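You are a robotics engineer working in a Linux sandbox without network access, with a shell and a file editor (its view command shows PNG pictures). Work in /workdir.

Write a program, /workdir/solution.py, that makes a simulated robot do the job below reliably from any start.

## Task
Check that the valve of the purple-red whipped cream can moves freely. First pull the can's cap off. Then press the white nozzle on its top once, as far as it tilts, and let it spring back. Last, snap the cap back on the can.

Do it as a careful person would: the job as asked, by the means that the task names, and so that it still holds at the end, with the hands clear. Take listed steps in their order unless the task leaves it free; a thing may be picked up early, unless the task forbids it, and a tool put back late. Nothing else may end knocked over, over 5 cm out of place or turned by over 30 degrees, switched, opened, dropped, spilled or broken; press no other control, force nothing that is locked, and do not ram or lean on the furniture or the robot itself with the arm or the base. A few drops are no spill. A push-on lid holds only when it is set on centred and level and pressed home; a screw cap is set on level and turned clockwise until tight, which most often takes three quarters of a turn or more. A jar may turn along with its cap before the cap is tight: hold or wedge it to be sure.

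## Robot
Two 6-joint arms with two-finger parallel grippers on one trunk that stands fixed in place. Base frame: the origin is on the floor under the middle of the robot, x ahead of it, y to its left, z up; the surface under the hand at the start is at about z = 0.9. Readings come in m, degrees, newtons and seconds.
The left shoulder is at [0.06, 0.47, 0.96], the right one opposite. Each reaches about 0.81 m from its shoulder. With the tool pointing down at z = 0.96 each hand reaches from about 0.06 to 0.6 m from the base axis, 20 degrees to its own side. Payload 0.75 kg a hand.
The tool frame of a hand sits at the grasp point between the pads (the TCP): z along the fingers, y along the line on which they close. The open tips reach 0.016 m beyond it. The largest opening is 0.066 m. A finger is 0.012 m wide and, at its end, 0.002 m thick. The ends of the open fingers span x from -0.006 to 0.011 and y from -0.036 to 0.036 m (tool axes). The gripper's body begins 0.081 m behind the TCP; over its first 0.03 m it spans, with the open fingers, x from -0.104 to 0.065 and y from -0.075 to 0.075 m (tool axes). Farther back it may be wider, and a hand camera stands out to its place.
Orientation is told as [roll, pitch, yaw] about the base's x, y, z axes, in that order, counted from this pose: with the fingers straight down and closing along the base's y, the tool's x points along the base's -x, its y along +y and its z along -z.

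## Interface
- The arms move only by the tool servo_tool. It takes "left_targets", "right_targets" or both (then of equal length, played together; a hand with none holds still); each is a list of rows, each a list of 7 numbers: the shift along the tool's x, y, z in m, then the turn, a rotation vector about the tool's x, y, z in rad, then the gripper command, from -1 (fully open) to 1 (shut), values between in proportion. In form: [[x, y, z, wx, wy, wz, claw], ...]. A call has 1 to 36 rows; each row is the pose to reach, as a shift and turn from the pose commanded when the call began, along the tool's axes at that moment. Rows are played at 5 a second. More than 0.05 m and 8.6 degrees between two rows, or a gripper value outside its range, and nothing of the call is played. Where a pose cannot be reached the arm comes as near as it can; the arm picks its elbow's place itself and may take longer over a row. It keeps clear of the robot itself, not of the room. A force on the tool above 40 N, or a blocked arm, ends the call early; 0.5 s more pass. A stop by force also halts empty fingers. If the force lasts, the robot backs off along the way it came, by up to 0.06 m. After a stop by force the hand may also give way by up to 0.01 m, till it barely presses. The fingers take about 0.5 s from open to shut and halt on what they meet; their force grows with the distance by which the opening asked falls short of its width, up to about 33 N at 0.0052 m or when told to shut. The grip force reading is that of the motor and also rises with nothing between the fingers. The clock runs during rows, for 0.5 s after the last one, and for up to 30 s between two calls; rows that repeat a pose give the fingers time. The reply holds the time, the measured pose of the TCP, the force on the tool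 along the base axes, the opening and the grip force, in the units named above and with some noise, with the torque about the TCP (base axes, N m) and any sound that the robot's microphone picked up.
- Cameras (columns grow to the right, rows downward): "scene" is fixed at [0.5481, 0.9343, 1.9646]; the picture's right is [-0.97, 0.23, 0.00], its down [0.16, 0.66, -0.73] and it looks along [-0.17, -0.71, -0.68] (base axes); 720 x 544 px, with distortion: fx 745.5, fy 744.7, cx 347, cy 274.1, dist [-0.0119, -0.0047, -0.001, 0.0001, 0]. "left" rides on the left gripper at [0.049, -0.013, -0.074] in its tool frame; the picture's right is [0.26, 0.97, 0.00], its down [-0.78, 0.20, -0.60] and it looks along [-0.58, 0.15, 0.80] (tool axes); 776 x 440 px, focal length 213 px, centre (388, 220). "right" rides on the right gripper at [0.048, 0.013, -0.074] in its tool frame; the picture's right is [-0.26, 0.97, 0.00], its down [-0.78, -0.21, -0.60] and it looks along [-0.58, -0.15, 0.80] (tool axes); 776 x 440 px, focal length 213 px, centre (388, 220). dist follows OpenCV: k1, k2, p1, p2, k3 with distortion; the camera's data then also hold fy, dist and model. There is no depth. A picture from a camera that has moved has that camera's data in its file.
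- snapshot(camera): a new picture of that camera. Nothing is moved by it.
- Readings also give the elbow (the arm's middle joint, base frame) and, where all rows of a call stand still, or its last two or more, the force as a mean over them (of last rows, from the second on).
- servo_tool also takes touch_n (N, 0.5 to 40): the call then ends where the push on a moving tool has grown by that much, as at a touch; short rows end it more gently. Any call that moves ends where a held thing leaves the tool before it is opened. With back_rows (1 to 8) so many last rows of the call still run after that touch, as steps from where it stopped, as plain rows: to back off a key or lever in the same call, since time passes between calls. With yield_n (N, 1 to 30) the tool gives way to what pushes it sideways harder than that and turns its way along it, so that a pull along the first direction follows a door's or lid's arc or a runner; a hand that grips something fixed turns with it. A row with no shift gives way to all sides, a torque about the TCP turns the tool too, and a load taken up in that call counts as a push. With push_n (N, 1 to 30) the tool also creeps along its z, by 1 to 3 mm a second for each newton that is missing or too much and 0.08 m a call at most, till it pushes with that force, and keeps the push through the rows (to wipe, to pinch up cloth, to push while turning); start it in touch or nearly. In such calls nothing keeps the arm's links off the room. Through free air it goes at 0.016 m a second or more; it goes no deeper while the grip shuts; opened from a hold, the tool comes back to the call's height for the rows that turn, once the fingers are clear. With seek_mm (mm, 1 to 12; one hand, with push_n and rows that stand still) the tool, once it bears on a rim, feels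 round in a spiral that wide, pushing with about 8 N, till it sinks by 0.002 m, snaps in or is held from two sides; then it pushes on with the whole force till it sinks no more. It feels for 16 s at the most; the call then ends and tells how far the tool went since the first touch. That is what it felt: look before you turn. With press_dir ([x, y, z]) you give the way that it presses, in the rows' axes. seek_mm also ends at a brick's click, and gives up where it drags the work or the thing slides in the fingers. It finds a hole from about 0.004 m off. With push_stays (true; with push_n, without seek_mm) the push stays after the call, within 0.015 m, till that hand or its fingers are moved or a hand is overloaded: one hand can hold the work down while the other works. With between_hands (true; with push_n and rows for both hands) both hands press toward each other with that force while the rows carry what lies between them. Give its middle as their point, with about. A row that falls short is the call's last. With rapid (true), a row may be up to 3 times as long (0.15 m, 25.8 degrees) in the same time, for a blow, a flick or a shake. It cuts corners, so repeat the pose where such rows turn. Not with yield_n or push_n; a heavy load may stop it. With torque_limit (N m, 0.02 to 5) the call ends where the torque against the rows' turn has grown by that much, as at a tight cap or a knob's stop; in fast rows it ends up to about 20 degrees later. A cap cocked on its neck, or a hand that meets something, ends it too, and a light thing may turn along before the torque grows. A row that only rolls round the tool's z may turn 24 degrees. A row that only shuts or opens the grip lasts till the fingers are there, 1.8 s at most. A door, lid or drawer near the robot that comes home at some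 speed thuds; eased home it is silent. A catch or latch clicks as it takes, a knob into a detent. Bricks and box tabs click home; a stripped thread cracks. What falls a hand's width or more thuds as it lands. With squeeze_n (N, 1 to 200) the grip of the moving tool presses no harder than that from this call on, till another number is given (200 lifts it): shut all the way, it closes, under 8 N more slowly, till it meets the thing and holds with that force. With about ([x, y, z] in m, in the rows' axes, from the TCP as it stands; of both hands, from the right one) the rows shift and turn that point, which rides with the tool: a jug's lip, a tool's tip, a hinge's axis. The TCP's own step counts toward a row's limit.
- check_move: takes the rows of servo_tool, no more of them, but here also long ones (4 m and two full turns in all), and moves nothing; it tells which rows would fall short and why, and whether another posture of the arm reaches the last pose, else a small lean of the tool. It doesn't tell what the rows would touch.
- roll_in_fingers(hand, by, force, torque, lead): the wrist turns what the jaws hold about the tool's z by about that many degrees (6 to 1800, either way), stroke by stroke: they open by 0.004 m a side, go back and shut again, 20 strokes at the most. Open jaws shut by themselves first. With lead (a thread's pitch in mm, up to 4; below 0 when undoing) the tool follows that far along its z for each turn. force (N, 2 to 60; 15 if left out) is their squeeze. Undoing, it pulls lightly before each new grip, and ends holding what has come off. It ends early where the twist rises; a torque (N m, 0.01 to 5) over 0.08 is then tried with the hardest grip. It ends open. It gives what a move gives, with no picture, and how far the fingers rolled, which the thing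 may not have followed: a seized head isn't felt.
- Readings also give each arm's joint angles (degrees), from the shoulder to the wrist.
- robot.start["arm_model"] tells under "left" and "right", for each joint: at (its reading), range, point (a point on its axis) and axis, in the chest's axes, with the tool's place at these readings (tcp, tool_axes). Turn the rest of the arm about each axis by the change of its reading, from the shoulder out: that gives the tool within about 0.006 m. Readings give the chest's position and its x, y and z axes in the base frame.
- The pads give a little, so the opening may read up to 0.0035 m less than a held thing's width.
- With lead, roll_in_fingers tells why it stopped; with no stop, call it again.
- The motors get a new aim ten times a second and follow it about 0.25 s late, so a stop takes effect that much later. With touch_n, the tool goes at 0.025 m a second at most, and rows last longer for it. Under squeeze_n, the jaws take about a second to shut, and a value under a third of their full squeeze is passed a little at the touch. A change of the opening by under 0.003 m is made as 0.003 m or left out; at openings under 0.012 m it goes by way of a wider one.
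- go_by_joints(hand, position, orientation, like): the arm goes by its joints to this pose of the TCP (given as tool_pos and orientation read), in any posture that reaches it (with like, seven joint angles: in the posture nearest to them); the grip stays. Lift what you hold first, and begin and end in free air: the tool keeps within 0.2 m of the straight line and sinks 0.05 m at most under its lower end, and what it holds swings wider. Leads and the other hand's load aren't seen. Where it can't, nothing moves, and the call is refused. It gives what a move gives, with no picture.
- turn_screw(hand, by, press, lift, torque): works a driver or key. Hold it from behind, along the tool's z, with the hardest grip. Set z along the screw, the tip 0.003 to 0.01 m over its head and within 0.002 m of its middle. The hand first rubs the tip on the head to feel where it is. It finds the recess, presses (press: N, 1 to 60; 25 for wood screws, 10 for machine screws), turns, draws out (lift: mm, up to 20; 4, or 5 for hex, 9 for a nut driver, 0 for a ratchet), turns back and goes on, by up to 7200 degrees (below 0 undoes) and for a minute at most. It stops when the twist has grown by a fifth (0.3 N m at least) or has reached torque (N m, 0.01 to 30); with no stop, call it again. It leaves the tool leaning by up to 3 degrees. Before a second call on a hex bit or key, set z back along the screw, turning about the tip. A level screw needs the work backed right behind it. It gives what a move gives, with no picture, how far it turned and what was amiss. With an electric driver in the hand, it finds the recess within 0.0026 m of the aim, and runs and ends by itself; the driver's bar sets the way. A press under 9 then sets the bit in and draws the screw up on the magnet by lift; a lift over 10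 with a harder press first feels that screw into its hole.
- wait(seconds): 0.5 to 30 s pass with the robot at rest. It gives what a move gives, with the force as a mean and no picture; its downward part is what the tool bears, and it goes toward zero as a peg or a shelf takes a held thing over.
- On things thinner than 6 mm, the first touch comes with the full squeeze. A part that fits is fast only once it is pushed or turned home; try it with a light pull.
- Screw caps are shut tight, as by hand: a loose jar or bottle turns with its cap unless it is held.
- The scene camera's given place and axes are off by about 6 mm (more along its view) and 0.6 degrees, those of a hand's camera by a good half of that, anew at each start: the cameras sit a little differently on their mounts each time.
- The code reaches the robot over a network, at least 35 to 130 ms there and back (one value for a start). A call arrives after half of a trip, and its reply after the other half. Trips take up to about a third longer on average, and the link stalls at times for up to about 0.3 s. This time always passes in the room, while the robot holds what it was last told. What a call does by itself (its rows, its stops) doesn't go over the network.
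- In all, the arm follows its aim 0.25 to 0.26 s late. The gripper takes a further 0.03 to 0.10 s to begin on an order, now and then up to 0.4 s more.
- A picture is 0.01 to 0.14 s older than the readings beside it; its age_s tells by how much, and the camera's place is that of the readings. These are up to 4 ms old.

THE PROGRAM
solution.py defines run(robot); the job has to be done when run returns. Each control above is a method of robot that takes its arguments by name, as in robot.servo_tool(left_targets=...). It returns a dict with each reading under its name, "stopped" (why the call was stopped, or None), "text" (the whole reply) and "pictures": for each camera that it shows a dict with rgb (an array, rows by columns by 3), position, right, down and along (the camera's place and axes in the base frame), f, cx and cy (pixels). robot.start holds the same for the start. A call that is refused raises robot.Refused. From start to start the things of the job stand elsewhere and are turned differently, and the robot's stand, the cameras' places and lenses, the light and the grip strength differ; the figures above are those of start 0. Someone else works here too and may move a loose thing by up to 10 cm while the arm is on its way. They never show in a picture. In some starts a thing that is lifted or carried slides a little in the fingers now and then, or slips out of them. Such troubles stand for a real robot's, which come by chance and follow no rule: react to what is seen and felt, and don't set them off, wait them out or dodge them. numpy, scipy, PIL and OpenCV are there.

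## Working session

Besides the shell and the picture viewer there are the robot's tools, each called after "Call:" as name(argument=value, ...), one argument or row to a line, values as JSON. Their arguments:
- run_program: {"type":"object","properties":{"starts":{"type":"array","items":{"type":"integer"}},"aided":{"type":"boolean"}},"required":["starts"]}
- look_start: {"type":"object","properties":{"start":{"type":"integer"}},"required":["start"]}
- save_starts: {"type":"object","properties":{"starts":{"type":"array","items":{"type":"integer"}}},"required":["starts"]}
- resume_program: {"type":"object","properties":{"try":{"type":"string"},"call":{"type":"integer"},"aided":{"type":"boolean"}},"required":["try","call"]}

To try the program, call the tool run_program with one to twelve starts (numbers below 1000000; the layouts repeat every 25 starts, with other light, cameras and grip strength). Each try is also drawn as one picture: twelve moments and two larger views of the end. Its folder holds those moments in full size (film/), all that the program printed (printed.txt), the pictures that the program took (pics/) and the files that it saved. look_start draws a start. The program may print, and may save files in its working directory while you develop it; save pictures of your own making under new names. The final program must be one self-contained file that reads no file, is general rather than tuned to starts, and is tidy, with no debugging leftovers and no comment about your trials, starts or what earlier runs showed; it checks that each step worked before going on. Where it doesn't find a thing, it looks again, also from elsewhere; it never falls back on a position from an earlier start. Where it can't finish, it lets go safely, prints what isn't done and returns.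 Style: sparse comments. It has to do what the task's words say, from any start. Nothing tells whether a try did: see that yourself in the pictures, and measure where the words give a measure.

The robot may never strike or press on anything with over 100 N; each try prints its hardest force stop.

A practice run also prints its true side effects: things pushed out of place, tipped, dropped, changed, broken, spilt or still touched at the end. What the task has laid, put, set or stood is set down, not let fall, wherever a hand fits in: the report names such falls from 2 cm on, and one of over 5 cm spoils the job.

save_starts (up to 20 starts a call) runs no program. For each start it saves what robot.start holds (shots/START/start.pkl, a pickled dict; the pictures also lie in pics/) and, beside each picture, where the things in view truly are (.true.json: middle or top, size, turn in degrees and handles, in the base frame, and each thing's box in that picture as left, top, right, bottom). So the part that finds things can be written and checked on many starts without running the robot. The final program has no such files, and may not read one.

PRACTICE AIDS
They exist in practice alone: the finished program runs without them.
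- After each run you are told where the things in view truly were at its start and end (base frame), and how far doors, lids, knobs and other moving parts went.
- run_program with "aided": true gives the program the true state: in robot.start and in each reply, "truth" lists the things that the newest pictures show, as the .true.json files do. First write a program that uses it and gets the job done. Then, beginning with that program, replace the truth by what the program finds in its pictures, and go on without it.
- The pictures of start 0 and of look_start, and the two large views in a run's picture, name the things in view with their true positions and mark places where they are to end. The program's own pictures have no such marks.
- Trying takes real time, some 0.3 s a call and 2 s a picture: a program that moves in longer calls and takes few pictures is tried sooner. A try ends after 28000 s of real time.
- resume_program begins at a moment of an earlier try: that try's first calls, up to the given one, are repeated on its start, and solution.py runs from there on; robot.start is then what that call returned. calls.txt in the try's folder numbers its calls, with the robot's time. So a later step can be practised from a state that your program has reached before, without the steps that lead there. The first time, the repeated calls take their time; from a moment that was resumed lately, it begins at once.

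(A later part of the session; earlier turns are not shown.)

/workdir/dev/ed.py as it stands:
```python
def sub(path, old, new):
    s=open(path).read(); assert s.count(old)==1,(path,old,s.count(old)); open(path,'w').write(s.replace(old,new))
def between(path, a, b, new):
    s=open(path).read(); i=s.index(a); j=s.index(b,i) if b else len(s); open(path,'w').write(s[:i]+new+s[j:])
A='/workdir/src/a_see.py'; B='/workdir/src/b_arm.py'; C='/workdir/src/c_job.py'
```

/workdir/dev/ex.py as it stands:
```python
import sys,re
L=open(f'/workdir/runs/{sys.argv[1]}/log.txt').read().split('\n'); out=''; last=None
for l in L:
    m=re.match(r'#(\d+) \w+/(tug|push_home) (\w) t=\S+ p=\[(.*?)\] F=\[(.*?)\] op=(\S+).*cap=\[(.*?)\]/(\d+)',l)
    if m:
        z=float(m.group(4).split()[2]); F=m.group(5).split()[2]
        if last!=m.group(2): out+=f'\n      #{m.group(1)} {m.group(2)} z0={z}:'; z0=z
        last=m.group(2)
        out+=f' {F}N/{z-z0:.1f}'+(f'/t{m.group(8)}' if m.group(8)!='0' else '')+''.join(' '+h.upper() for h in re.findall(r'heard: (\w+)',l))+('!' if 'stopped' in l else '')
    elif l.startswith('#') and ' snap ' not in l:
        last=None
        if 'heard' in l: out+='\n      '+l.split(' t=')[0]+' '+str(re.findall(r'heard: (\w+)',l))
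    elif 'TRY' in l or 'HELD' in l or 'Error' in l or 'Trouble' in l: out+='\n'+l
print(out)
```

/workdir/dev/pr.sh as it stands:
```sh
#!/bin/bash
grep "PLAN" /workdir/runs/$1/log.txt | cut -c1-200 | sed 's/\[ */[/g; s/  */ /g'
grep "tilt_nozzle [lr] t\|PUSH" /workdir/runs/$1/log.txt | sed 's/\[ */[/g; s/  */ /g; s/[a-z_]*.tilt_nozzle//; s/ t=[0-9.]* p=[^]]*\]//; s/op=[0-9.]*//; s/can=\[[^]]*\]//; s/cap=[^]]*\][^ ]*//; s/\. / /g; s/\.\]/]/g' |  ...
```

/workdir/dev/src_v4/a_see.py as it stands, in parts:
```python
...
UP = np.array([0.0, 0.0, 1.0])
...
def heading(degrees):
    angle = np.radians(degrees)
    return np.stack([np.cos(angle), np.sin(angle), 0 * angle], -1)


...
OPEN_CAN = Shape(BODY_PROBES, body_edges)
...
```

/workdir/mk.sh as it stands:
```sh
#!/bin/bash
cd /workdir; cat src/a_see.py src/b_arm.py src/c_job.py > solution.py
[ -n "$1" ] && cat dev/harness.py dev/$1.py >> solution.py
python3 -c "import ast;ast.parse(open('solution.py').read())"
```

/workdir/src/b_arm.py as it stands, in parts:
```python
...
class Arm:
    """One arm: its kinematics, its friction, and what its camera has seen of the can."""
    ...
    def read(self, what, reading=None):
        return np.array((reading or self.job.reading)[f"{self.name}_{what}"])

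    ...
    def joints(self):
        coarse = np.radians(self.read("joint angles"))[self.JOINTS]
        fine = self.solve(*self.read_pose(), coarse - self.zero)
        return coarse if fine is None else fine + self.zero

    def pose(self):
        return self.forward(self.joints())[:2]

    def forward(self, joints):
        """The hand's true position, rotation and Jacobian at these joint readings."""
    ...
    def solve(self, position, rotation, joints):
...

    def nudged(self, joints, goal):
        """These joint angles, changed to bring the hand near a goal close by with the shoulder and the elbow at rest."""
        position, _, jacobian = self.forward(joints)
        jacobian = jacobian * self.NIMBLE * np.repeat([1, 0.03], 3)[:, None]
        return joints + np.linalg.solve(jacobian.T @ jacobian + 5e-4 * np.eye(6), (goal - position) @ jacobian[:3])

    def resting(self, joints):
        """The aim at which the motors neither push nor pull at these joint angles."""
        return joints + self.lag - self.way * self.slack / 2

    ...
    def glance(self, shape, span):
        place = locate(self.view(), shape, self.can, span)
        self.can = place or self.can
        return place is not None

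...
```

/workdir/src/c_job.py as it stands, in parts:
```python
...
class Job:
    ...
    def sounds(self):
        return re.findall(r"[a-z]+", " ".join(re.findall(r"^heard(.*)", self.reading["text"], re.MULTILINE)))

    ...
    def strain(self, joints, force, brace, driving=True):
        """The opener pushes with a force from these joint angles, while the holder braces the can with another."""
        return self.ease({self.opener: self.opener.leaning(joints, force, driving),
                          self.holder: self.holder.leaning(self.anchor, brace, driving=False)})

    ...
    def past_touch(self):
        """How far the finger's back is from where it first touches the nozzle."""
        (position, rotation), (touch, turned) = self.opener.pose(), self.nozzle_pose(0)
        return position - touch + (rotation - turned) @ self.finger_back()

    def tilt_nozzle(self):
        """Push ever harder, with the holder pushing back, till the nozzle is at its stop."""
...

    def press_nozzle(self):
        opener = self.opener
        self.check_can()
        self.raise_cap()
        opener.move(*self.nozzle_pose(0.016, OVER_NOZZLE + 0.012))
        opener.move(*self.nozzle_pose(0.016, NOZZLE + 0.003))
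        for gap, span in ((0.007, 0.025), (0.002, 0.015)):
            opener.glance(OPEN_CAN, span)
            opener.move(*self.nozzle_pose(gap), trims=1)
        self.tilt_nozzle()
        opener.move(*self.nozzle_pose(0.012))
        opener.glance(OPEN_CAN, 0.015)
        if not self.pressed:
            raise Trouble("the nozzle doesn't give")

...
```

```bash
cd /workdir && ls dev | tr '\n' ' '; for s in 47 46; do echo == $s; dev/pr.sh 035_start$s 230; done; grep -n "loc body" runs/035_start47/log.txt | sed 's/\[ */[/g; s/  */ /g' | cut -c1-150
```

```text
base.py cal.py e1.py e2.py e3.py e4.py ed.py ex.py f1.py f2.py f3.py harness.py held.py inhand.py j1.py j2.py j3.py k1.py k2.py k3.py kin.py lab.py lc.py lg.sh p1.py pp.py pr.sh replay.txt rp.py sm.py sn.py src_v1 src_v2 src_v3 src_v4 src_v5.py t1.py t10.py t2.py t3.py t4.py t5.py t6.py t7.py t8.py t9.py util.py vis.py vw.py x1.py x2.py x3.py == 47
 PLAN turn=-175 holder=left cost=4.9 side=1 shift=False askew=22 [0.2 -57.1 0. ] [0.2 -57.1 0. ] [0.1 43.1 34. ] [2.7 83.1 28. ]
#58  r F=[-8 -4 -6]    PUSH 2 [-0 -1.1 0.3] [0.3 -0.1 -0.1 -0.5 0.3 0.5] [-2.5 -0.8 15.5] [0.4 1 0.1]
#60  r F=[6 3 1]    PUSH 4 [1.2 -1.8 0.1] [0.3 -0.1 -0 -0.3 0.5 0.5] [0.7 -7 16.1] [0.3 1 0.3]
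#62  r F=[5 2 -2]    PUSH 6 [3 -2 0.5] [0.3 -0.1 -0.1 -0.3 1.1 0.5] [-7.1 -3.8 15 ] [0.4 1.2 0.2]
#64  r F=[3 -1 -2]  ['heard: click']   PUSH 8 [5 -1.9 0.3] [0.3 -0.1 -0.1 -0.1 1.6 0.5] [-1.2 -12.6 16.6] [0.2 1.2 0.4]
#66  r F=[6 1 -1]    PUSH 10 [6.6 -1.3 0.1] [0.3 -0.1 -0 0 2.1 0 ] [-4 -14.7 16.7] [0.3 1.3 0.3]
#68  r F=[24 9 8]    PUSH 12 [7.8 -1.4 -0.2] [0.3 -0.1 0.1 0.5 2.3 -0 ] [-7.5 -14.5 17.2] [0.1 1 0.1]
#70  r F=[18 4 3]    PUSH 14 [7.7 -1.3 0.2] [0.3 0 -0.2 0.4 2.7 0.1] [-9.4 -15.1 17.6] [0.5 1.2 0.1]
#72  r F=[-8 -7 -5]  stopped in row 3 (right hand): the force on the tool passed its limit at 40 N (the readings are from after the stop); the commanded pose is now the measured one   PUSH 16 [3 -0.1 -0 ] [-0.1 -0.1 0.1 0.6 2.5 0.
#74  r F=[9 4 4]   
== 46
 PLAN turn=-6 holder=left cost=0.4 side=-1 shift=False askew=2 [0. -58.9 0. ] [0. -58.9 0. ] [0.1 56.3 42. ] [0.3 72.3 38. ]
#48  r F=[1 3 1]    PUSH 2 [0.5 -1.3 0.4] [-0.4 0.1 -0.1 0.2 0.2 -0.7] [1 4.2 9.7] [-0.8 -0.8 0.6]
#50  r F=[-4 0 -2]    PUSH 4 [2 -1.5 0.1] [-0.4 0 -0 -0.4 -0.1 -0.2] [4.4 5.1 9.5] [-0.6 -0.7 0.5]
#52  r F=[-7 -2 -3]    PUSH 6 [3.2 -1.9 0.6] [-0.4 0.1 -0.2 -0.6 -0 -0.1] [8.7 1.5 14.4] [-0.6 -0.7 0.5]
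#54  r F=[-8 -2 0]    PUSH 8 [4.5 -2.2 1.1] [-0.5 0.1 -0.2 -0.9 -0.2 0.1] [11.8 1.6 11 ] [-0.4 -0.6 0.5]
#56  r F=[-9 0 1]    PUSH 10 [6.1 -2 1.6] [-0.4 0 -0.2 -1.6 -0.7 0.9] [8 6.7 10.4] [-0.4 -0.5 0.4]
#58  r F=[-12 0 0]  ['heard: click']   PUSH 12 [6.9 -1.3 2.3] [-0.5 0.1 -0.2 -1.5 -0.9 0.8] [13.9 2.1 11.5] [-0 -0.2 0.4]
#60  r F=[-14 -3 -1]    PUSH 14 [8.2 -2.2 2.2] [-0.6 0.1 -0.2 -1.6 -0.9 1.1] [17.8 2.9 12.3] [-0 -0.2 0.4]
#62  r F=[-17 -2 0]    PUSH 16 [8.7 -2.1 2.4] [-0.6 0.1 -0.3 -1.7 -0.9 1.2] [18.5 1.6 12.6] [0.1 -0.1 0.4]
#64  r F=[-15 3 4]    PUSH 18 [9.8 -1.7 3.2] [-0.7 0.1 -0.3 -1.7 -1.2 1.4] [15.9 3.7 12.7] [0.3 0.1 0.3]
#66  r F=[-21 -4 0]    PUSH 20 [10.3 -2.1 3.4] [-0.8 0.1 -0.4 -2.2 -1.2 1.6] [18.7 3.1 12.6] [0.1 0.1 0.3]
#68  r F=[-17 5 6]    PUSH 22 [11.5 -3 4.3] [-1 0.1 -0.4 -2.1 -1.7 1.6] [20.4 2.9 14.1] [-0.6 -0.2 0.3]
#70  r F=[-14 9 10]    PUSH 24 [12.2 -2.3 4.6] [-1.1 0.2 -0.4 -3.2 -2.4 1.9] [21.8 2.6 13.4] [-0.9 -0.2 0.3]
#72  r F=[-14 12 11]    PUSH 26 [12.5 -2.5 4.7] [-1.7 0.1 -0.3 -3.5 -2.8 2 ] [24.6 1.6 13 ] [-1.7 -0.3 0 ]
#74  r F=[-22 9 8]    PUSH 28 [12.2 -3.4 4.8] [-1.9 0.1 -0.3 -2.7 -2.8 1.5] [26.2 -0.6 12.7] [-2 -0.4 -0.1]
#76  r F=[-5 -7 -5]   
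94: loc body [54 88 88 88 88] seat=[488.8 -66.6 1066.5] lean=[0.3 0.7] moved=[0.3 -0.2 0.5]
99: loc body [35 96 96 68 96] seat=[488.5 -66.3 1066. ] lean=[0.1 0.5] moved=[-0.3 0.3 -0.4]
105: loc body [35 93 93 91 93] seat=[488.4 -66. 1066. ] lean=[0.1 0.4] moved=[-0.1 0.3 -0. ]
109: loc body [34 92 92 61 92] seat=[488.3 -66. 1066.3] lean=[0.2 0.4] moved=[-0.1 -0. 0.3]
113: loc body [34 90 90 90 90] seat=[488.3 -66. 1066.3] lean=[0.1 0.3] moved=[0. 0. -0.]
117: loc body [35 88 88 89 88] seat=[488.5 -66. 1066.2] lean=[0.1 0.2] moved=[0.2 0. -0.1]
121: loc body [37 91 91 91 91] seat=[488.4 -65.5 1066.1] lean=[0.1 0.2] moved=[-0.1 0.4 -0.1]
125: loc body [40 89 89 89 89] seat=[488.4 -65.3 1066.4] lean=[0.1 0.3] moved=[0. 0.2 0.3]
129: loc body [38 90 90 40 90] seat=[487.9 -65.3 1066.2] lean=[-0.1 0.4] moved=[-0.5 -0. -0.2]
133: loc body [37 92 92 92 92] seat=[485.7 -67.1 1067. ] lean=[-0.8 0.3] moved=[-2.2 -1.8 0.9]
139: loc body [50 93 93 93 93] seat=[488.7 -65.9 1066.2] lean=[0.1 0.7] moved=[3. 1.3 -0.8]
157: loc body [59 88 86 86 86] seat=[489.1 -66.1 1066. ] lean=[0.6 0.5] moved=[0.4 -0.2 -0.2]
166: loc body [67 86 87 87 86] seat=[488.8 -65.9 1066. ] lean=[0.8 0.6] moved=[-0.4 0.2 0. ]
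175: loc body [68 83 83 83 83] seat=[489. -66.3 1066.1] lean=[0.7 0.5] moved=[0.2 -0.3 0. ]
200: loc body [67 89 89 89 89] seat=[489. -66. 1066.1] lean=[0.4 0.4] moved=[0.8 0.4 -0.8]
```

```bash
cd /workdir && cat dev/lg.sh; dev/lg.sh 035_start44 66 170 | grep -v "snap left\|move miss" | head -150
```

```text
#!/bin/bash
# usage: lg.sh run [from-call] [width]
sed -n "/^#${2:-1} /,\$p" /workdir/runs/$1/log.txt | grep -v " snap \|^  File\|^    [a-z~^]\|Traceback\|^ *~*^\|^$" | sed 's/\[ */[/g; s/  */ /g; s/\.0 / /g; s/\. / /g; s/ t=[0-9.]* / /' | cut -c1-${3:-190}
 loc body [70 82 82 82 82] seat=[421.4 2.4 1064.2] lean=[1.2 -0.2] moved=[0.1 0.1 -0 ]
 PUSH 26 [9.2 0.6 3.3] [-1.6 0 -0.3 0.1 -0.3 0.1] [19.3 7.4 16.3] [-0 0.1 -0.5]
#67 press_nozzle/tilt_nozzle l p=[397.1 -25.3 1109.1] F=[-5 10 -6] op=34.7 
#68 press_nozzle/move l p=[395 -27.4 1106 ] F=[-8 15 -7] op=34.7 
 loc body [76 75 75 75 75] seat=[420.8 2 1064.4] lean=[0.7 -0 ] moved=[-0.6 -0.3 0.2]
#70 raise_cap/move l p=[392.3 -28.6 1136.5] F=[-10 16 -9] op=34.7 
 loc cap [96 75 75 75 75] seat=[391.6 -30.5 1117.9] lean=[9 9.9] moved=[1.5 -0.5 -0.4]
 CAP [10.1 0.6 12.4] [-43.8 -0.9 -36.9] 0.0347
#72 set_cap_on/move l p=[421.4 1.9 1138.2] F=[0 -1 -9] op=34.7 
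 loc cap [92 79 79 79 79] seat=[420.9 2.7 1119.7] lean=[2.3 -0.9] moved=[-1.1 0.5 0.4]
 CAP [10.5 -0 11.4] [-44.8 -0 -35.7] 0.0347
 MISS [0.1 0.6 55.3]
#74 lower_cap/move l p=[421.4 0.7 1104.9] F=[13 -18 7] op=34.7 
 loc cap [91 81 81 81 81] seat=[421.5 1.4 1086.1] lean=[0.7 -0.7] moved=[0 0.3 -0.3]
 CAP [10.8 0.2 11.4] [-45.2 0 -35.2] 0.0347
 loc body [60 78 78 78 78] seat=[420.9 1.6 1063.9] lean=[0.6 -0.4] moved=[0.1 -0.4 -0.5]
 MISS [0.6 -0.3 22.2]
#76 lower_cap/move l p=[421.1 2 1087.9] F=[13 -17 5] op=34.7 
#77 lower_cap/move l p=[421.9 1.7 1088.6] F=[-8 10 -2] op=34.7 
#78 lower_cap/move l p=[421.4 0.4 1083.8] F=[2 -1 5] op=34.7 
 loc cap [92 60 60 61 61] seat=[420.3 2.1 1065.6] lean=[5.2 -4.3] moved=[-1.2 1.2 0.6]
 CAP [11.4 -0 9.7] [-48.6 0.7 -30.4] 0.0347
 loc body [77 81 81 81 81] seat=[420.7 1.7 1064 ] lean=[0.6 -0.6] moved=[-0.2 0 0.1]
 MISS [-0.5 0.4 1.6]
#80 grip/relax l p=[421.2 0.5 1083.3] F=[-2 2 1] op=34.7 
#81 leave_cap/grip l p=[420.9 0.8 1082.2] F=[-4 5 -1] op=65.7 
#82 leave_cap/relax l p=[421.1 0.8 1083.1] F=[-8 10 -9] op=65.7 
 loc can [83 68 68 68 68] seat=[420.7 1.7 1063.5] lean=[0.9 -0.7] moved=[-0 0.1 -0.5]
#84 close_in/move l p=[420.4 1.3 1092.5] F=[-12 16 -8] op=65.7 
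#85 close_in/move l p=[420.1 1.4 1089.8] F=[2 -1 5] op=65.7 
 loc can [83 67 67 67 67] seat=[421.1 1.2 1063.2] lean=[1.3 -0.9] moved=[0.4 -0.5 -0.3]
#87 grip/relax l p=[420.2 1.8 1089.3] F=[5 -5 2] op=65.7 
#88 take_cap/grip l p=[420.1 1.8 1089.3] F=[6 -5 3] op=33.9 
 loc can [80 71 71 71 71] seat=[421.2 1 1063.1] lean=[1.4 -0.9] moved=[0.1 -0.2 -0.1]
 loc cap [91 73 73 74 73] seat=[421.3 0.9 1062.7] lean=[2.7 -1.4] moved=[0.1 -0.1 -0.4]
 CAP [14.2 0.1 19.2] [-43.6 0.7 -37.2] 0.0339
 loc body [76 75 75 75 75] seat=[421 1 1063.3] lean=[1 -0.9] moved=[-0.2 0 0.2]
 MISS [0.3 -0.1 -0.6]
#91 snap_cap/push_home l p=[420.3 2 1088.8] F=[1 0 6] op=33.9 
 MISS [0.6 -0 -1.1]
#92 snap_cap/push_home l p=[420.2 2.2 1088.8] F=[10 -13 22] op=33.9 
 MISS [0.5 0.1 -1.1]
#93 snap_cap/push_home l p=[420.2 2.2 1088.7] F=[10 -12 26] op=33.9 
 MISS [0.6 0 -1.2]
#94 snap_cap/push_home l p=[420.3 2.3 1088.6] F=[5 -6 26] op=33.9 
 MISS [0.7 0 -1.3]
#95 snap_cap/push_home l p=[420.5 2.4 1088.7] F=[-4 5 0] op=33.9 stopped in row 3 (left hand): the force on the tool passed its limit at 40 N (the readings are from after
 MISS [1 -0 -1.2]
#96 push_home/tug l p=[421.1 1.3 1096.2] F=[-5 6 -8] op=33.7 
#97 push_home/tug l p=[421.9 0.3 1100.6] F=[0 -1 -8] op=33.7 
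#98 push_home/tug l p=[421.9 0.5 1101.5] F=[1 -1 -7] op=33.7 
 loc cap [93 74 75 75 75] seat=[421.8 0.8 1074.3] lean=[6.4 -5.4] moved=[-1.9 2.3 -0.7]
 CAP [16.7 0 17.3] [-48.4 0.7 -30.6] 0.0337
 loc body [67 82 82 82 82] seat=[420.7 1.4 1063.7] lean=[0.7 -0.9] moved=[-0.3 0.4 0.4]
#100 raise_cap/move l p=[422.9 0.2 1142.4] F=[-13 16 -12] op=33.7 
 loc cap [92 73 73 73 73] seat=[422.2 1 1115.2] lean=[6.9 -6.5] moved=[-0.5 0.2 -0 ]
 CAP [17.1 -0.2 17 ] [-48.9 0.6 -29.9] 0.0337
#102 set_cap_on/move l p=[419.5 3.5 1145.3] F=[13 -17 7] op=33.7 
#103 set_cap_on/move l p=[418.8 2.3 1147.4] F=[2 -1 -6] op=33.7 
 loc cap [93 75 75 76 75] seat=[421.2 0.5 1120.3] lean=[0.8 -0.9] moved=[0 0.4 -0.1]
 CAP [17.3 0.1 16.8] [-49.1 0.5 -29.5] 0.0337
 MISS [0.5 -0.9 56.6]
#105 lower_cap/move l p=[417.9 4.5 1108.8] F=[4 -5 7] op=33.4 
 loc cap [94 73 73 73 73] seat=[420.5 2.9 1081.6] lean=[-0 -1.9] moved=[0.3 0.2 -0.1]
 CAP [17.4 0.4 16.9] [-49.3 -0.7 -29.3] 0.0334
 loc body [54 77 77 77 77] seat=[420.5 0.8 1063.5] lean=[0.7 -0.7] moved=[-0.1 -0.6 -0.2]
 MISS [0 2.1 18 ]
#107 lower_cap/move l p=[418.8 2.8 1098.6] F=[2 -2 7] op=33.4 
#108 lower_cap/move l p=[418.8 2.5 1093.7] F=[0 -1 5] op=33.4 
#109 lower_cap/move l p=[418.2 3.6 1095.6] F=[12 -14 4] op=33.4 
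 loc cap [95 68 68 68 68] seat=[420.6 0.9 1067.6] lean=[-1.3 1.9] moved=[0.1 -0.5 -0.7]
 CAP [17.8 0.2 17.6] [-47.6 -0.3 -31.9] 0.0334
 loc body [68 81 81 81 81] seat=[420.4 1.1 1063.5] lean=[0.4 -0.9] moved=[-0.2 0.3 -0.1]
 MISS [0.3 -0.2 4.2]
#111 lower_cap/move l p=[419.9 2.6 1092.6] F=[-11 15 -7] op=33.4 
#112 lower_cap/move l p=[420.1 2.1 1096.6] F=[8 -10 0] op=33.4 
#113 lower_cap/move l p=[419.2 1.1 1097.2] F=[7 -8 1] op=33.4 
 loc cap [94 78 78 78 78] seat=[421.3 -0.8 1069.8] lean=[1.5 -1.3] moved=[0.1 -0.6 0.7]
 CAP [16.9 -0 17.7] [-48.3 0.6 -30.8] 0.0334
 loc body [67 81 81 81 81] seat=[420.2 0.9 1063.9] lean=[0.3 -0.8] moved=[-0.2 -0.2 0.4]
 MISS [1.1 -1.7 5.9]
#115 lower_cap/move l p=[419.5 2.5 1092.2] F=[14 -16 4] op=33.4 
#116 lower_cap/move l p=[417.6 2.9 1094 ] F=[14 -16 4] op=33.4 
 loc cap [94 76 76 76 76] seat=[419.8 2.1 1066.7] lean=[1.4 -3 ] moved=[-0.6 1.3 -0 ]
 CAP [17.7 0.3 16.5] [-49.7 0.2 -28.6] 0.0334
 loc body [72 82 82 82 82] seat=[420.4 1.2 1063.9] lean=[0.3 -0.8] moved=[0.2 0.2 0 ]
 MISS [-0.6 0.9 2.8]
#118 grip/relax l p=[416.2 3.9 1091.7] F=[-5 6 -2] op=33.3 
#119 leave_cap/grip l p=[416.3 4 1091.9] F=[0 0 0] op=66 
#120 leave_cap/relax l p=[415.6 4.5 1090.5] F=[0 -1 -3] op=66 
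 loc can [83 65 65 65 65] seat=[419.6 1.4 1064.6] lean=[0 -0.4] moved=[-0.8 0.3 0.6]
#122 close_in/move l p=[415.3 2.6 1091 ] F=[-13 15 -8] op=66 
#123 close_in/move l p=[419.9 1.6 1090.6] F=[-12 15 -8] op=66 
#124 close_in/move l p=[415.7 1.6 1088.7] F=[13 -19 6] op=66 
 loc can [85 68 68 68 68] seat=[419.7 1.5 1064.8] lean=[-0.2 0.1] moved=[0.1 0.1 0.3]
#126 close_in/move l p=[419.3 3.4 1090.5] F=[10 -12 2] op=66 
#127 close_in/move l p=[420.6 2 1097.2] F=[4 -3 -3] op=66 
#128 close_in/move l p=[419.2 3.6 1088.4] F=[2 -1 5] op=66 
 loc can [85 64 64 64 64] seat=[419.6 1.4 1064.6] lean=[-0.3 0.2] moved=[-0.1 -0.1 -0.2]
#130 close_in/move l p=[417.2 1.4 1088.6] F=[-4 4 0] op=66 
#131 close_in/move l p=[419.2 4.4 1093.5] F=[-2 3 -9] op=66 
 loc can [84 62 62 62 62] seat=[419.9 1.5 1064.5] lean=[-0.3 -0.1] moved=[0.3 0.1 -0.1]
#133 close_in/move l p=[418.3 0.7 1090.8] F=[-8 13 -5] op=66 
#134 close_in/move l p=[418.8 1.2 1090.7] F=[9 -15 3] op=66 
 loc can [85 62 62 62 62] seat=[419.6 1.3 1064.8] lean=[-0.2 0 ] moved=[-0.3 -0.2 0.3]
#136 grip/relax l p=[418.9 0.9 1091.6] F=[2 -1 -2] op=66 
#137 take_cap/grip l p=[419.2 1.3 1091.5] F=[7 -8 2] op=33.4 
 loc can [82 65 65 65 65] seat=[419.5 1.7 1064.8] lean=[-0.2 0.1] moved=[-0.1 0.4 -0.1]
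 loc cap [94 74 74 74 75] seat=[419.2 2.2 1065.1] lean=[0.9 -1.3] moved=[-0.3 0.6 0.3]
 CAP [16.1 0.1 16.9] [-43.9 -0.1 -36.8] 0.0334
 loc body [76 76 76 76 76] seat=[420.1 1 1063.9] lean=[0.1 -0.3] moved=[0.6 -0.7 -0.8]
 MISS [-0.9 1.3 1.2]
#140 lower_cap/move l p=[419.8 0.5 1093.1] F=[12 -15 6] op=33.4 
 loc cap [93 77 77 77 77] seat=[419.6 1.7 1066.4] lean=[-1.1 0.3] moved=[-0.7 0.7 -0.3]
 CAP [17 0.1 16.3] [-43.2 -0.5 -37.7] 0.0334
 loc body [75 77 77 77 77] seat=[420.4 0.5 1064 ] lean=[0.4 -0.5] moved=[0.3 -0.5 0.1]
 MISS [-0.8 1.3 2.4]
#142 lower_cap/move l p=[420 0.4 1091.6] F=[-14 16 -2] op=33.4 
#143 lower_cap/move l p=[421 -0.2 1091.7] F=[-14 19 -1] op=33.4 
#144 lower_cap/move l p=[421.8 -1.3 1092 ] F=[-16 21 -3] op=33.4 
 loc cap [93 72 72 72 72] seat=[420.5 1.4 1065.3] lean=[3.4 -4 ] moved=[-0.3 0.8 -0 ]
 CAP [17.6 0.3 15.7] [-45.8 0 -34.4] 0.0334
 loc body [76 76 76 76 76] seat=[422.1 -0.4 1064.1] lean=[0.6 -0.9] moved=[1.7 -0.9 0.1]
 MISS [-1.6 1.8 1.1]
#146 lower_cap/move l p=[420.8 -0 1093 ] F=[11 -16 5] op=33.4 
#147 lower_cap/move l p=[422.6 -1.7 1093.3] F=[-10 15 -6] op=33.4 
 loc cap [93 63 63 63 63] seat=[422.7 -0.8 1067.1] lean=[1.9 -2.4] moved=[-0.1 -0.1 0.7]
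 CAP [17.1 0.2 15.3] [-47.4 0 -32.3] 0.0334
 loc body [69 77 77 77 77] seat=[420.3 0.7 1063.9] lean=[0.4 -0.8] moved=[-1.8 1.1 -0.2]
 MISS [2.4 -1.5 3.2]
#149 lower_cap/move l p=[419.9 -1.9 1094.7] F=[12 -17 5] op=33.4 
#150 lower_cap/move l p=[421 0.2 1093.7] F=[11 -16 2] op=33.4 
#151 lower_cap/move l p=[420.6 0.9 1091.8] F=[10 -11 1] op=33.4 
 loc cap [94 58 58 58 58] seat=[419.1 3.2 1066.1] lean=[5 -5.2] moved=[-2.5 2.2 0.5]
 CAP [18.5 -0.5 12.3] [-50.7 1.4 -26.6] 0.0334
 loc body [71 84 84 84 84] seat=[420.1 0.6 1063.9] lean=[0.4 -0.8] moved=[-0.2 -0.1 -0 ]
#153 snap_cap/push_home l p=[420.4 1.1 1090.7] F=[8 -9 9] op=33.4 
 MISS [-1.6 2.5 1.1]
#154 snap_cap/push_home l p=[420.3 1.2 1090.2] F=[0 1 10] op=33.3 
 MISS [-2 2.4 0.6]
#155 push_home/tug l p=[419.7 0.3 1095 ] F=[0 0 -8] op=33.3 
#156 push_home/tug l p=[418.9 0.3 1108 ] F=[1 -4 -5] op=33.3 
#157 push_home/tug l p=[419 0.5 1108.8] F=[3 -3 -4] op=33.3 
 loc cap [94 76 76 76 76] seat=[418 0.4 1082 ] lean=[3.2 0.5] moved=[1 -0.7 -1 ]
 CAP [18.7 -0 13.9] [-49.1 -0 -29.4] 0.0333
 loc body [53 81 81 81 81] seat=[420.3 0.6 1063.8] lean=[0.7 -0.5] moved=[0.1 -0 -0.1]
#159 raise_cap/move l p=[419.1 0.6 1146.3] F=[-1 0 -10] op=33.3 
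 loc cap [95 76 77 76 76] seat=[420.2 -1.7 1119.9] lean=[0 4.6] moved=[1.9 -2.2 0.4]
 CAP [16.8 0 16.1] [-46.4 0.3 -33.6] 0.0333
#161 set_cap_on/move l p=[420 0.8 1144.7] F=[-11 15 -11] op=33.3 
```

```bash
cd /workdir && dev/lg.sh 035_start44 175 150 | grep -v "snap left\|move miss\|loc " | head -60; python3 dev/ex.py 035 | cut -c1-250; python3 dev/ex.py 028 | cut -c1-250
```

```text
#175 lower_cap/move l p=[418.8 1.2 1092 ] F=[-11 17 -6] op=33.1 
 CAP [17.8 -0.2 15.6] [-47.3 0.2 -32.3] 0.0331
 MISS [-1.3 1.1 1.3]
#177 lower_cap/move l p=[420.4 -1.6 1096.6] F=[12 -16 5] op=33.1 
#178 lower_cap/move l p=[419.1 0.7 1093.4] F=[12 -17 5] op=33.1 
#179 lower_cap/move l p=[420.6 0.1 1090.5] F=[-11 13 -6] op=33.1 
 CAP [18.4 -0 14.4] [-49.1 0 -29.6] 0.0331
 MISS [0.1 0.5 0 ]
#181 grip/relax l p=[420.4 0.1 1090 ] F=[3 -2 5] op=33.1 
#182 leave_cap/grip l p=[420.4 0.1 1089.9] F=[0 1 0] op=66 
#183 leave_cap/relax l p=[419.8 -1.4 1090.7] F=[8 -11 5] op=66 
#185 close_in/move l p=[419.8 0.5 1090.5] F=[-11 16 -9] op=66 
#186 close_in/move l p=[420.5 1.3 1087.5] F=[-8 10 -5] op=66 
#187 close_in/move l p=[419.6 -0.1 1090.2] F=[-2 4 -10] op=66 
#189 grip/relax l p=[418.4 -0.2 1090.1] F=[-4 3 -4] op=66 
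#190 take_cap/grip l p=[419.5 0.9 1090.5] F=[2 -2 1] op=32.7 
 CAP [14.7 -0.4 21.6] [-43.3 1.8 -37.5] 0.0327
 MISS [0.8 -1.3 -1.3]
#193 lower_cap/move l p=[418.8 1.9 1094.6] F=[14 -16 6] op=32.9 
#194 lower_cap/move l p=[418.5 2 1094.7] F=[12 -16 4] op=32.9 
#195 lower_cap/move l p=[418 2.3 1094.9] F=[15 -20 7] op=32.9 
 CAP [16.6 -0.2 19.6] [-41.2 3.2 -39.7] 0.0329
 MISS [-1.5 1.8 2.8]
#197 lower_cap/move l p=[419.3 0.3 1094.5] F=[-11 16 -7] op=32.9 
#198 lower_cap/move l p=[419.5 -0.2 1094.4] F=[-12 17 -7] op=32.9 
#199 lower_cap/move l p=[419.5 -0.6 1094.7] F=[-15 19 -8] op=32.9 
 CAP [15.5 -0.7 21.8] [-37.7 3.9 -43 ] 0.0329
 MISS [0.6 -1.2 1.7]
#201 lower_cap/move l p=[419.4 -1.4 1095.5] F=[-12 18 -6] op=32.9 
 CAP [15.4 -0.6 22.5] [-35.7 3.5 -44.7] 0.0329
 MISS [0.3 -0.8 1.9]
#203 snap_cap/push_home l p=[419.1 -1 1094.7] F=[-9 14 -6] op=32.9 
 MISS [-0.1 -0.3 1.1]
#204 snap_cap/push_home l p=[419.6 -1.3 1091.6] F=[0 1 12] op=32.8 ['heard: snap'] 
 MISS [0.2 -0.4 -2 ]
#205 grip/relax l p=[419.7 -1.1 1091.7] F=[-2 2 2] op=32.8 
#206 leave_cap/grip l p=[419 -0.2 1087.6] F=[0 2 3] op=65.8 
#207 leave_cap/relax l p=[417.5 0.4 1087.1] F=[-11 15 -10] op=65.8 
#208 back_off/move l p=[340.7 100 1090.4] F=[10 -12 6] op=65.8 
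#209 grip/relax r p=[426.5 -7.4 1018.4] F=[0 0 0] op=64.8 
#210 back_off/grip r p=[426.4 -7.4 1018.4] F=[0 0 0] op=66 
#211 back_off/move r p=[426.6 -7.3 1057.1] F=[-1 1 -10] op=66 
#212 back_off/move r p=[352.9 -105.4 1068.3] F=[11 11 -2] op=66 Traceback (most recent call last):
  File "/workdir/dev/ex.py", line 2, in <module>
    L=open(f'/workdir/runs/{sys.argv[1]}/log.txt').read().split('\n'); out=''; last=None
      ~~~~^^^^^^^^^^^^^^^^^^^^^^^^^^^^^^^^^^^^^^^^
FileNotFoundError: [Errno 2] No such file or directory: '/workdir/runs/035/log.txt'
Traceback (most recent call last):
  File "/workdir/dev/ex.py", line 2, in <module>
    L=open(f'/workdir/runs/{sys.argv[1]}/log.txt').read().split('\n'); out=''; last=None
      ~~~~^^^^^^^^^^^^^^^^^^^^^^^^^^^^^^^^^^^^^^^^
FileNotFoundError: [Errno 2] No such file or directory: '/workdir/runs/028/log.txt'
```

```bash
cd /workdir && grep -A26 "def tilt_nozzle" dev/src_v4/c_job.py | cut -c1-150; for s in 25 33 34; do dev/pr.sh 028_start$s 150 | cut -d' ' -f2- ; done
```

```text
    def tilt_nozzle(self):
        """Push ever harder, with the holder pushing back, till the nozzle is past its click and at its stop."""
        opener, holder = self.opener, self.holder
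        way, anchor = heading(self.plan.turn), holder.forward(self.anchor)[0]
        off = opener.pose()[0] - self.nozzle_pose(0)[0]
        line, steer, steady = (off - way * (off @ way)) * [1, 1, 0], np.zeros(3), np.zeros(3)
        depths, clicked = [-1, -1], np.inf
        for force in range(2, 32, 2):
            push = force * (way - 0.2 * UP) + steer
            brace = (steady - 0.9 * push) * [1, 1, 0]
            brace = brace * min(1, 30 / np.linalg.norm(brace)) - 16 * UP
            touch, rotation = self.nozzle_pose(0)
            joints = opener.reach(touch + line + way * (off @ way), rotation, opener.joints())
            stopped = not self.strain(joints, push, brace)
            if "click" in self.sounds() and not self.pressed:
                self.pressed, clicked = True, force
            seen = opener.glance(OPEN_CAN, 0.007)
            off = opener.pose()[0] - self.nozzle_pose(0)[0]
            print("   PUSH", force, np.array([off @ way, (off - line) @ np.cross(UP, way), off @ opener.can.axis]) * 1000, steer, holder.read("wrist_f
            depths.append(off @ way)
            home = force > 2 * clicked + 4 or (force > 1.5 * clicked and depths[-1] - depths[-3] < 0.0004)
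            if home or stopped or depths[-1] > 0.018 or np.linalg.norm(opener.read("wrist_force")) > 36.5:
                break
            limit = 2 + 0.3 * force
            steer = np.clip(steer - 700 * seen * (off - line - way * (off @ way)), -limit, limit)
            steady += 1500 * (anchor - holder.pose()[0])
        self.pressed = self.pressed or 0.006 < max(depths) < 0.013
PLAN turn=-18 holder=left cost=2.4 side=-1 shift=False askew=9 [1.6 -59.6 -10. ] [1.6 -59.6 -10. ] [0.1 36.6 42. ] [0.3 52.6 38. ]
 r F=[-5 -4 -5]    PUSH 2 [0.5 -1.8 -0.4] [0 0 0] [4.5 -3.6 17 ] [-1.1 0.6 -0.1]
 r F=[-12 -4 -5]    PUSH 4 [2.5 -2.1 1.1] [0.4 1.2 0.3] [0.4 10 15 ] [-1 0.6 -0.1]
 r F=[-13 -3 -2]    PUSH 6 [4.1 -1.9 1.2] [0.8 2.6 -0.5] [21.8 -21.7 16.8] [-0.9 0.2 -0.2]
 r F=[-16 -5 0]  ['heard: click']   PUSH 8 [6.3 -0.5 1.1] [1.2 3.8 -1.3] [16.1 -5.5 16 ] [-0.9 0 -0.1]
 r F=[-17 -4 1]    PUSH 10 [8.1 0.2 1.1] [1.4 4.1 -2 ] [6.9 15.3 13.9] [-0.7 0.1 0.1]
 r F=[-22 -2 2]    PUSH 12 [8.4 0.6 1.2] [1.3 4 -2.6] [9.1 13.4 13.4] [-0.8 0.1 0.1]
 r F=[-22 0 5]    PUSH 14 [8.7 1 1.4] [1.2 3.6 -3.4] [12.7 12.6 14.6] [-1.1 0.1 0.1]
 r F=[-22 0 4]    PUSH 16 [8.8 0.8 1.3] [1 2.9 -4.2] [22.7 0.7 15.1] [-1.2 -0 0.1]
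 r F=[-21 5 10]    PUSH 18 [8.8 0.8 1.2] [0.8 2.3 -5 ] [19.4 5.1 15.9] [-1.3 -0 0.4]
 r F=[6 5 2]   
PLAN turn=3 holder=right cost=1.2 side=1 shift=False askew=-7 [0. 50.4 0. ] [0. 50.4 0. ] [0.1 -46.5 34. ] [0.9 -70.5 28. ]
 l F=[4 -3 4]    PUSH 2 [1.4 2 0.7] [0 0 0] [2.5 0.9 15 ] [-0.1 0.3 0.4]
 l F=[-17 10 -5]    PUSH 4 [2.1 2.4 1.3] [0.1 -1.4 -0.5] [6.3 2.3 16.7] [0 0.3 0.4]
 l F=[-11 7 2]    PUSH 6 [3 1.8 0.6] [0.2 -3.1 -1.4] [5.9 -3.5 15.6] [0 0.3 0.5]
 l F=[-19 9 2]    PUSH 8 [4 0.1 -0.1] [0.2 -3.8 -1.8] [6.1 -3 14.4] [0.1 0.2 0.6]
 l F=[-22 10 1]    PUSH 10 [4.4 -0.1 -0.3] [0.2 -3.9 -1.7] [9.1 -4.2 17.1] [0 0.1 0.6]
 l F=[-18 5 4]    PUSH 12 [5.1 -0.8 -0.4] [0.2 -3.8 -1.4] [10.1 -3.9 16 ] [0 0.1 0.7]
 l F=[-22 7 5]  ['heard: click']   PUSH 14 [5.6 -0.7 -0.4] [0.2 -3.3 -1.1] [9.6 -4 15.6] [0 -0 0.7]
 l F=[-24 6 4]    PUSH 16 [7.1 0 -0.5] [0.2 -2.8 -0.8] [16.5 -0.2 16 ] [-0.1 0.1 0.7]
 l F=[-27 7 3]    PUSH 18 [7.9 0.2 -0.4] [0.2 -2.8 -0.4] [16.8 0.8 16.2] [0 -0 0.7]
 l F=[-32 8 0]    PUSH 20 [8.8 -0.3 -0.6] [0.2 -2.9 -0 ] [19.4 -0.1 16.2] [-0.8 0.8 0.9]
 l F=[-34 8 0]    PUSH 22 [8.9 -0.3 -0.4] [0.2 -2.7 0.5] [26.8 1.6 13.6] [-1.2 1 0.8]
 l F=[-32 7 2]    PUSH 24 [8.8 -0.3 -0.8] [0.2 -2.5 0.9] [26.6 -1 13.1] [-1.3 1 0.5]
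 l F=[15 -11 3]   
PLAN turn=108 holder=left cost=0.7 side=1 shift=False askew=-7 [0.3 -61.9 -10. ] [0.3 -61.9 -10. ] [0.1 42.9 42. ] [0.1 34.9 38. ]
 r F=[0 -2 0]    PUSH 2 [-0.4 1 -0.5] [0 0 0] [4.5 -4.1 15.2] [-0.2 -0.8 -0 ]
 r F=[-4 -8 -3]    PUSH 4 [0.9 1 -0.3] [0.7 0.2 0.4] [-2.6 6.3 14.1] [-0.1 -0.7 -0.1]
 r F=[-7 -14 -6]    PUSH 6 [2.7 1.2 0.7] [1.3 0.4 0.6] [2.3 3.9 15.4] [-0 -0.7 -0.1]
 r F=[-1 -9 2]    PUSH 8 [5.8 0.7 2.4] [2.1 0.7 0.1] [-0.6 10.7 15.5] [0.1 -0.7 -0.1]
 r F=[-3 -15 2]  ['heard: click']   PUSH 10 [7.5 -0.1 2.6] [2.5 0.8 -1.6] [0.5 11.2 15.9] [0 -0.6 -0 ]
 r F=[-4 -18 4]    PUSH 12 [8.9 0.2 2.8] [2.5 0.8 -3.5] [1.7 14.3 15.6] [0 -0.6 -0 ]
 r F=[-2 -19 10]    PUSH 14 [8.8 -0.1 2.8] [2.6 0.8 -5.5] [0.3 16.8 15.8] [0 -0.6 -0 ]
 r F=[-1 -17 12]    PUSH 16 [8.7 -0.3 2.8] [2.5 0.8 -6.2] [-1.5 20 14.3] [0 -0.4 0.1]
 r F=[9 11 4]   
```

```bash
cd /workdir && python3 - <<'E'
exec(open('/workdir/dev/ed.py').read())
between(B,"    def nudged(self, joints, goal):","    def resting(",'''    def nudged(self, joints, goal, driving):
        """These joint angles, with the driving ones changed to bring the hand near a goal close by."""
        position, _, jacobian = self.forward(joints)
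        jacobian = jacobian * driving * np.repeat([1, 0.04], 3)[:, None]
        return joints + np.linalg.solve(jacobian.T @ jacobian + 5e-4 * np.eye(6), (goal - position) @ jacobian[:3])

''')
between(C,"    def tilt_nozzle(self):","    def press_nozzle(",'''    def tilt_nozzle(self):
        """Push ever harder, with the holder pushing back, till the nozzle is at its stop."""
        opener, holder = self.opener, self.holder
        way, anchor, before = heading(self.plan.turn), holder.forward(self.anchor)[0], opener.joints()
        off = self.past_touch()
        line, steer, steady = (off - way * (off @ way)) * [1, 1, 0], np.zeros(3), np.zeros(3)
        depths, clicked = [-1, -1], 10
        for force in range(2, 35, 2):
            # The big joints' friction counts toward the force limit, so the last of the push is left to the others.
            driving = Arm.NIMBLE if force > 10 else True
            if force <= 12:
                base = opener.joints()
            stray = line + way * (off @ way) - off
            steer = np.clip(steer + 600 * stray, -2 - 0.25 * force, 2 + 0.25 * force)
            steady += 1500 * (anchor - holder.pose()[0])
            push = force * (way - 0.2 * UP) + steer
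            brace = (steady - 0.8 * push) * [1, 1, 0]
            brace = brace * min(1, 26 / np.linalg.norm(brace)) - 16 * UP
            stopped = not self.strain(opener.nudged(base, opener.pose()[0] + stray, driving), push, brace, driving)
            if "click" in self.sounds() and not self.pressed:
                self.pressed, clicked = True, force
            opener.glance(OPEN_CAN, 0.007)
            off = self.past_touch()
            depths.append(off @ way)
            print("   PUSH", force, np.array([off @ way, (off - line) @ np.cross(UP, way), off @ opener.can.axis]) * 1000, np.degrees(opener.joints() - before), holder.read("wrist_force"), (anchor - holder.pose()[0]) * 1000)
            stalled = (self.pressed or depths[-1] > 0.006) and depths[-1] - depths[-3] < 0.0003
            if stopped or depths[-1] > 0.018 or (stalled and force > 2 * clicked):
                break
        # A click can go unheard, but a finger that came to rest this deep has tilted the nozzle.
        self.pressed = self.pressed or 0.006 < max(depths) < 0.013
        self.strain(before, -way, -16 * UP, Arm.NIMBLE)

''')
E
printf '035_start39 46\n035_start43 40\n035_start45 46\n035_start46 47\n035_start47 57\n035_start42 58\n' >> dev/replay.txt; ./mk.sh x3; cat dev/pp.py
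```

```text
import sys,re,glob,numpy as np
for d in sorted(sum((glob.glob(f'runs/{r}_*') for r in sys.argv[1:]),[]),key=lambda d:int(d.split('start')[1])):
    L=open(d+'/log.txt').read().split('\n'); out=[]
    for l in L:
        if l.startswith('#') and 'noz=' in l and 'tilt_nozzle' in l:
            noz=re.search(r'noz=(-?[\d.]+)',l).group(1); c='c' if 'click' in l else ''; c+='!' if 'stopped' in l else ''
        if 'PUSH' in l:
            v=re.findall(r'-?\d+\.?\d*',l); out.append(f'{v[0]}{c}:{float(v[1]):.1f}/{float(noz):.0f}' if float(noz)<12 else f'{v[0]}{c}:{float(v[1]):.1f}/{noz}')
    print(d[5:].replace('start',''),' '.join(out[2:]))
```

Call:
resume_program(
  try="035_start43",
  call=40,
  aided=true,
)

```text
start 43: the program ran to its end; ended at 79 s after 29 calls; force stops 0; side effects: cream can is still touched; cream can/cap is still touched; picture: runs/036_start43/film.png
truly, at the start (base frame, m): whipped cream can middle [0.299, -0.117, 0.984], turned -4.0 degrees; can cap middle [0.299, -0.117, 1.088], turned -4.0 degrees; measuring jug middle [0.325, 0.74, 0.972], turned -80.0 degrees; kitchen scale tare button middle [0.448, 0.649, 0.919], slid to -0.0 (shut 0.0, open 0.002); stemless glass middle [0.62, 0.49, 0.96], turned -92.0 degrees; stand mixer beater middle [0.62, -0.51, 1.031], turned to 0.0 degrees (shut 0.0, open 180.0); mixer bowl middle [0.62, -0.528, 1.016], turned -90.0 degrees; kitchen scale middle [0.53, 0.71, 0.909], turned -86.0 degrees
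truly, at the end (base frame, m): whipped cream can middle [0.299, -0.117, 0.984], turned -4.0 degrees; cream nozzle middle [0.3, -0.118, 1.083], turned to 0.0 degrees (shut 0.0, open 14.0); can cap middle [0.272, -0.1, 1.114], turned 0.0 degrees; valve stem middle [0.3, -0.118, 1.068], turned to 0.0 degrees (shut -14.0, open 14.0); banana slice middle [0.635, -0.098, 0.937], turned 74.0 degrees; banana slice middle [0.647, -0.069, 0.934], turned -38.0 degrees; banana slice middle [0.666, -0.126, 0.939], turned -150.0 degrees; banana slice middle [0.666, -0.096, 0.931], turned 46.0 degrees; banana slice middle [0.667, -0.048, 0.931], turned -120.0 degrees; banana slice middle [0.697, -0.121, 0.932], turned 129.0 degrees; embossed plate middle [0.702, -0.074, 0.929], turned -78.0 degrees; banana slice middle [0.701, -0.009, 0.936], turned 159.0 degrees; banana slice middle [0.718, -0.068, 0.939], turned 99.0 degrees; banana slice middle [0.726, -0.1, 0.939], turned -176.0 degrees; banana slice middle [0.728, -0.098, 0.946], turned -93.0 degrees; banana slice middle [0.725, -0.1, 0.931], turned 101.0 degrees
truly, parts that move: kitchen scale tare button slides from 0 (shut) to 2 (open) mm: -0 at the start, -0 to -0 on the way, -0 at the end; stand mixer beater turns from 0 (shut) to 180 (open) degrees: 0 at the start, 0 to 0 on the way, 0 at the end; cream nozzle turns from 0 (shut) to 14 (open) degrees: 0.7 at the start, 0 to 14 on the way, 0 at the end; valve stem turns from -14 (shut) to 14 (open) degrees: 0.5 at the start, -0.8 to 5.7 on the way, 0 at the end
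```

Call:
resume_program(
  try="035_start39",
  call=46,
  aided=true,
)

```text
start 39: the program ran to its end; ended at 83 s after 25 calls; force stops 0; side effects: cream can is still touched; cream can/cap is still touched; picture: runs/037_start39/film.png
truly, at the start (base frame, m): whipped cream can middle [0.418, 0.043, 0.984], turned -92.0 degrees; can cap middle [0.418, 0.043, 1.088], turned -92.0 degrees; stand mixer beater middle [0.67, -0.61, 1.031], turned to 0.0 degrees (shut 0.0, open 180.0); mixer bowl middle [0.67, -0.628, 1.016], turned -90.0 degrees
truly, at the end (base frame, m): whipped cream can middle [0.416, 0.043, 0.984], turned -90.0 degrees; cream nozzle middle [0.415, 0.042, 1.084], turned to 0.0 degrees (shut 0.0, open 14.0); can cap middle [0.439, 0.075, 1.112], turned -79.0 degrees; valve stem middle [0.415, 0.042, 1.068], turned to 0.0 degrees (shut -14.0, open 14.0); glass of banana pudding middle [0.765, -0.027, 0.98], turned -92.0 degrees; banana slice middle [0.697, -0.169, 0.934], turned -38.0 degrees; banana slice middle [0.717, -0.148, 0.931], turned -120.0 degrees; banana slice middle [0.685, -0.198, 0.937], turned 74.0 degrees; banana slice middle [0.751, -0.109, 0.936], turned 159.0 degrees; banana slice middle [0.716, -0.196, 0.931], turned 46.0 degrees; banana slice middle [0.78, -0.104, 0.94], turned -10.0 degrees; banana slice middle [0.716, -0.226, 0.939], turned -150.0 degrees; serving spoon middle [0.756, 0.251, 0.913], turned -6.0 degrees; embossed plate middle [0.752, -0.174, 0.929], turned -78.0 degrees; banana slice middle [0.776, -0.134, 0.932], turned 74.0 degrees; banana slice middle [0.768, -0.168, 0.939], turned 99.0 degrees
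truly, parts that move: stand mixer beater turns from 0 (shut) to 180 (open) degrees: 0 at the start, 0 to 0 on the way, 0 at the end; cream nozzle turns from 0 (shut) to 14 (open) degrees: 0 at the start, 0 to 14 on the way, 0 at the end; valve stem turns from -14 (shut) to 14 (open) degrees: -0 at the start, -0.6 to 2 on the way, 0 at the end
```

Call:
resume_program(
  try="028_start29",
  call=47,
  aided=true,
)

```text
start 29: the program ran to its end; ended at 80 s after 25 calls; force stops 1, the hardest at 40 N; side effects: cream can is still touched; cream can/cap is still touched; cream can/cap does not stay where it was left; picture: runs/038_start29/film.png
truly, at the start (base frame, m): whipped cream can middle [0.392, 0.021, 0.984], turned 73.0 degrees; can cap middle [0.392, 0.021, 1.088], turned 73.0 degrees
truly, at the end (base frame, m): whipped cream can middle [0.393, 0.022, 0.984], turned 74.0 degrees; cream nozzle middle [0.394, 0.023, 1.084], turned to 0.0 degrees (shut 0.0, open 14.0); can cap middle [0.388, -0.01, 1.106], turned 117.0 degrees; valve stem middle [0.394, 0.023, 1.068], turned to 0.0 degrees (shut -14.0, open 14.0); banana slice middle [0.685, -0.048, 0.937], turned 74.0 degrees; banana slice middle [0.697, -0.019, 0.934], turned -38.0 degrees; banana slice middle [0.717, 0.002, 0.931], turned -120.0 degrees; banana slice middle [0.716, -0.076, 0.939], turned -150.0 degrees; banana slice middle [0.751, 0.041, 0.936], turned 159.0 degrees; embossed plate middle [0.752, -0.024, 0.929], turned -78.0 degrees; glass of banana pudding middle [0.765, 0.123, 0.98], turned -92.0 degrees; banana slice middle [0.776, 0.016, 0.932], turned 74.0 degrees; banana slice middle [0.78, 0.046, 0.94], turned -10.0 degrees; wooden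 cutting board middle [0.784, 0.001, 0.91], turned -92.0 degrees
truly, parts that move: cream nozzle turns from 0 (shut) to 14 (open) degrees: -0 at the start, -0 to 14 on the way, 0 at the end; valve stem turns from -14 (shut) to 14 (open) degrees: -0 at the start, -3.6 to 0.5 on the way, 0 at the end
```

Call:
resume_program(
  try="028_start28",
  call=51,
  aided=true,
)

```text
start 28: the program ran to its end; ended at 88 s after 27 calls; force stops 0; side effects: cream can is still touched; cream can/cap is still touched; picture: runs/039_start28/film.png
truly, at the start (base frame, m): whipped cream can middle [0.55, -0.02, 0.984], turned -132.0 degrees; can cap middle [0.55, -0.02, 1.088], turned -132.0 degrees
truly, at the end (base frame, m): whipped cream can middle [0.549, -0.019, 0.984], turned -132.0 degrees; cream nozzle middle [0.549, -0.019, 1.083], turned to 0.0 degrees (shut 0.0, open 14.0); can cap middle [0.583, -0.004, 1.118], turned -148.0 degrees; valve stem middle [0.549, -0.019, 1.068], turned to 0.0 degrees (shut -14.0, open 14.0); banana slice middle [0.885, -0.048, 0.937], turned 74.0 degrees; banana slice middle [0.897, -0.019, 0.934], turned -38.0 degrees; banana slice middle [0.917, 0.002, 0.931], turned -120.0 degrees; banana slice middle [0.916, -0.076, 0.939], turned -150.0 degrees; banana slice middle [0.916, -0.046, 0.931], turned 46.0 degrees; banana slice middle [0.951, 0.041, 0.936], turned 159.0 degrees; banana slice middle [0.947, -0.071, 0.932], turned 129.0 degrees; embossed plate middle [0.952, -0.024, 0.929], turned -78.0 degrees; banana slice middle [0.968, -0.018, 0.939], turned 99.0 degrees; glass of banana pudding middle [0.965, 0.123, 0.98], turned -92.0 degrees; banana slice middle [0.978, -0.016, 0.94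], turned -81.0 degrees; banana slice middle [0.978, -0.048, 0.946], turned -93.0 degrees
truly, parts that move: cream nozzle turns from 0 (shut) to 14 (open) degrees: 0.1 at the start, 0 to 14 on the way, 0 at the end; valve stem turns from -14 (shut) to 14 (open) degrees: -0 at the start, -0.2 to 2.4 on the way, 0 at the end
```

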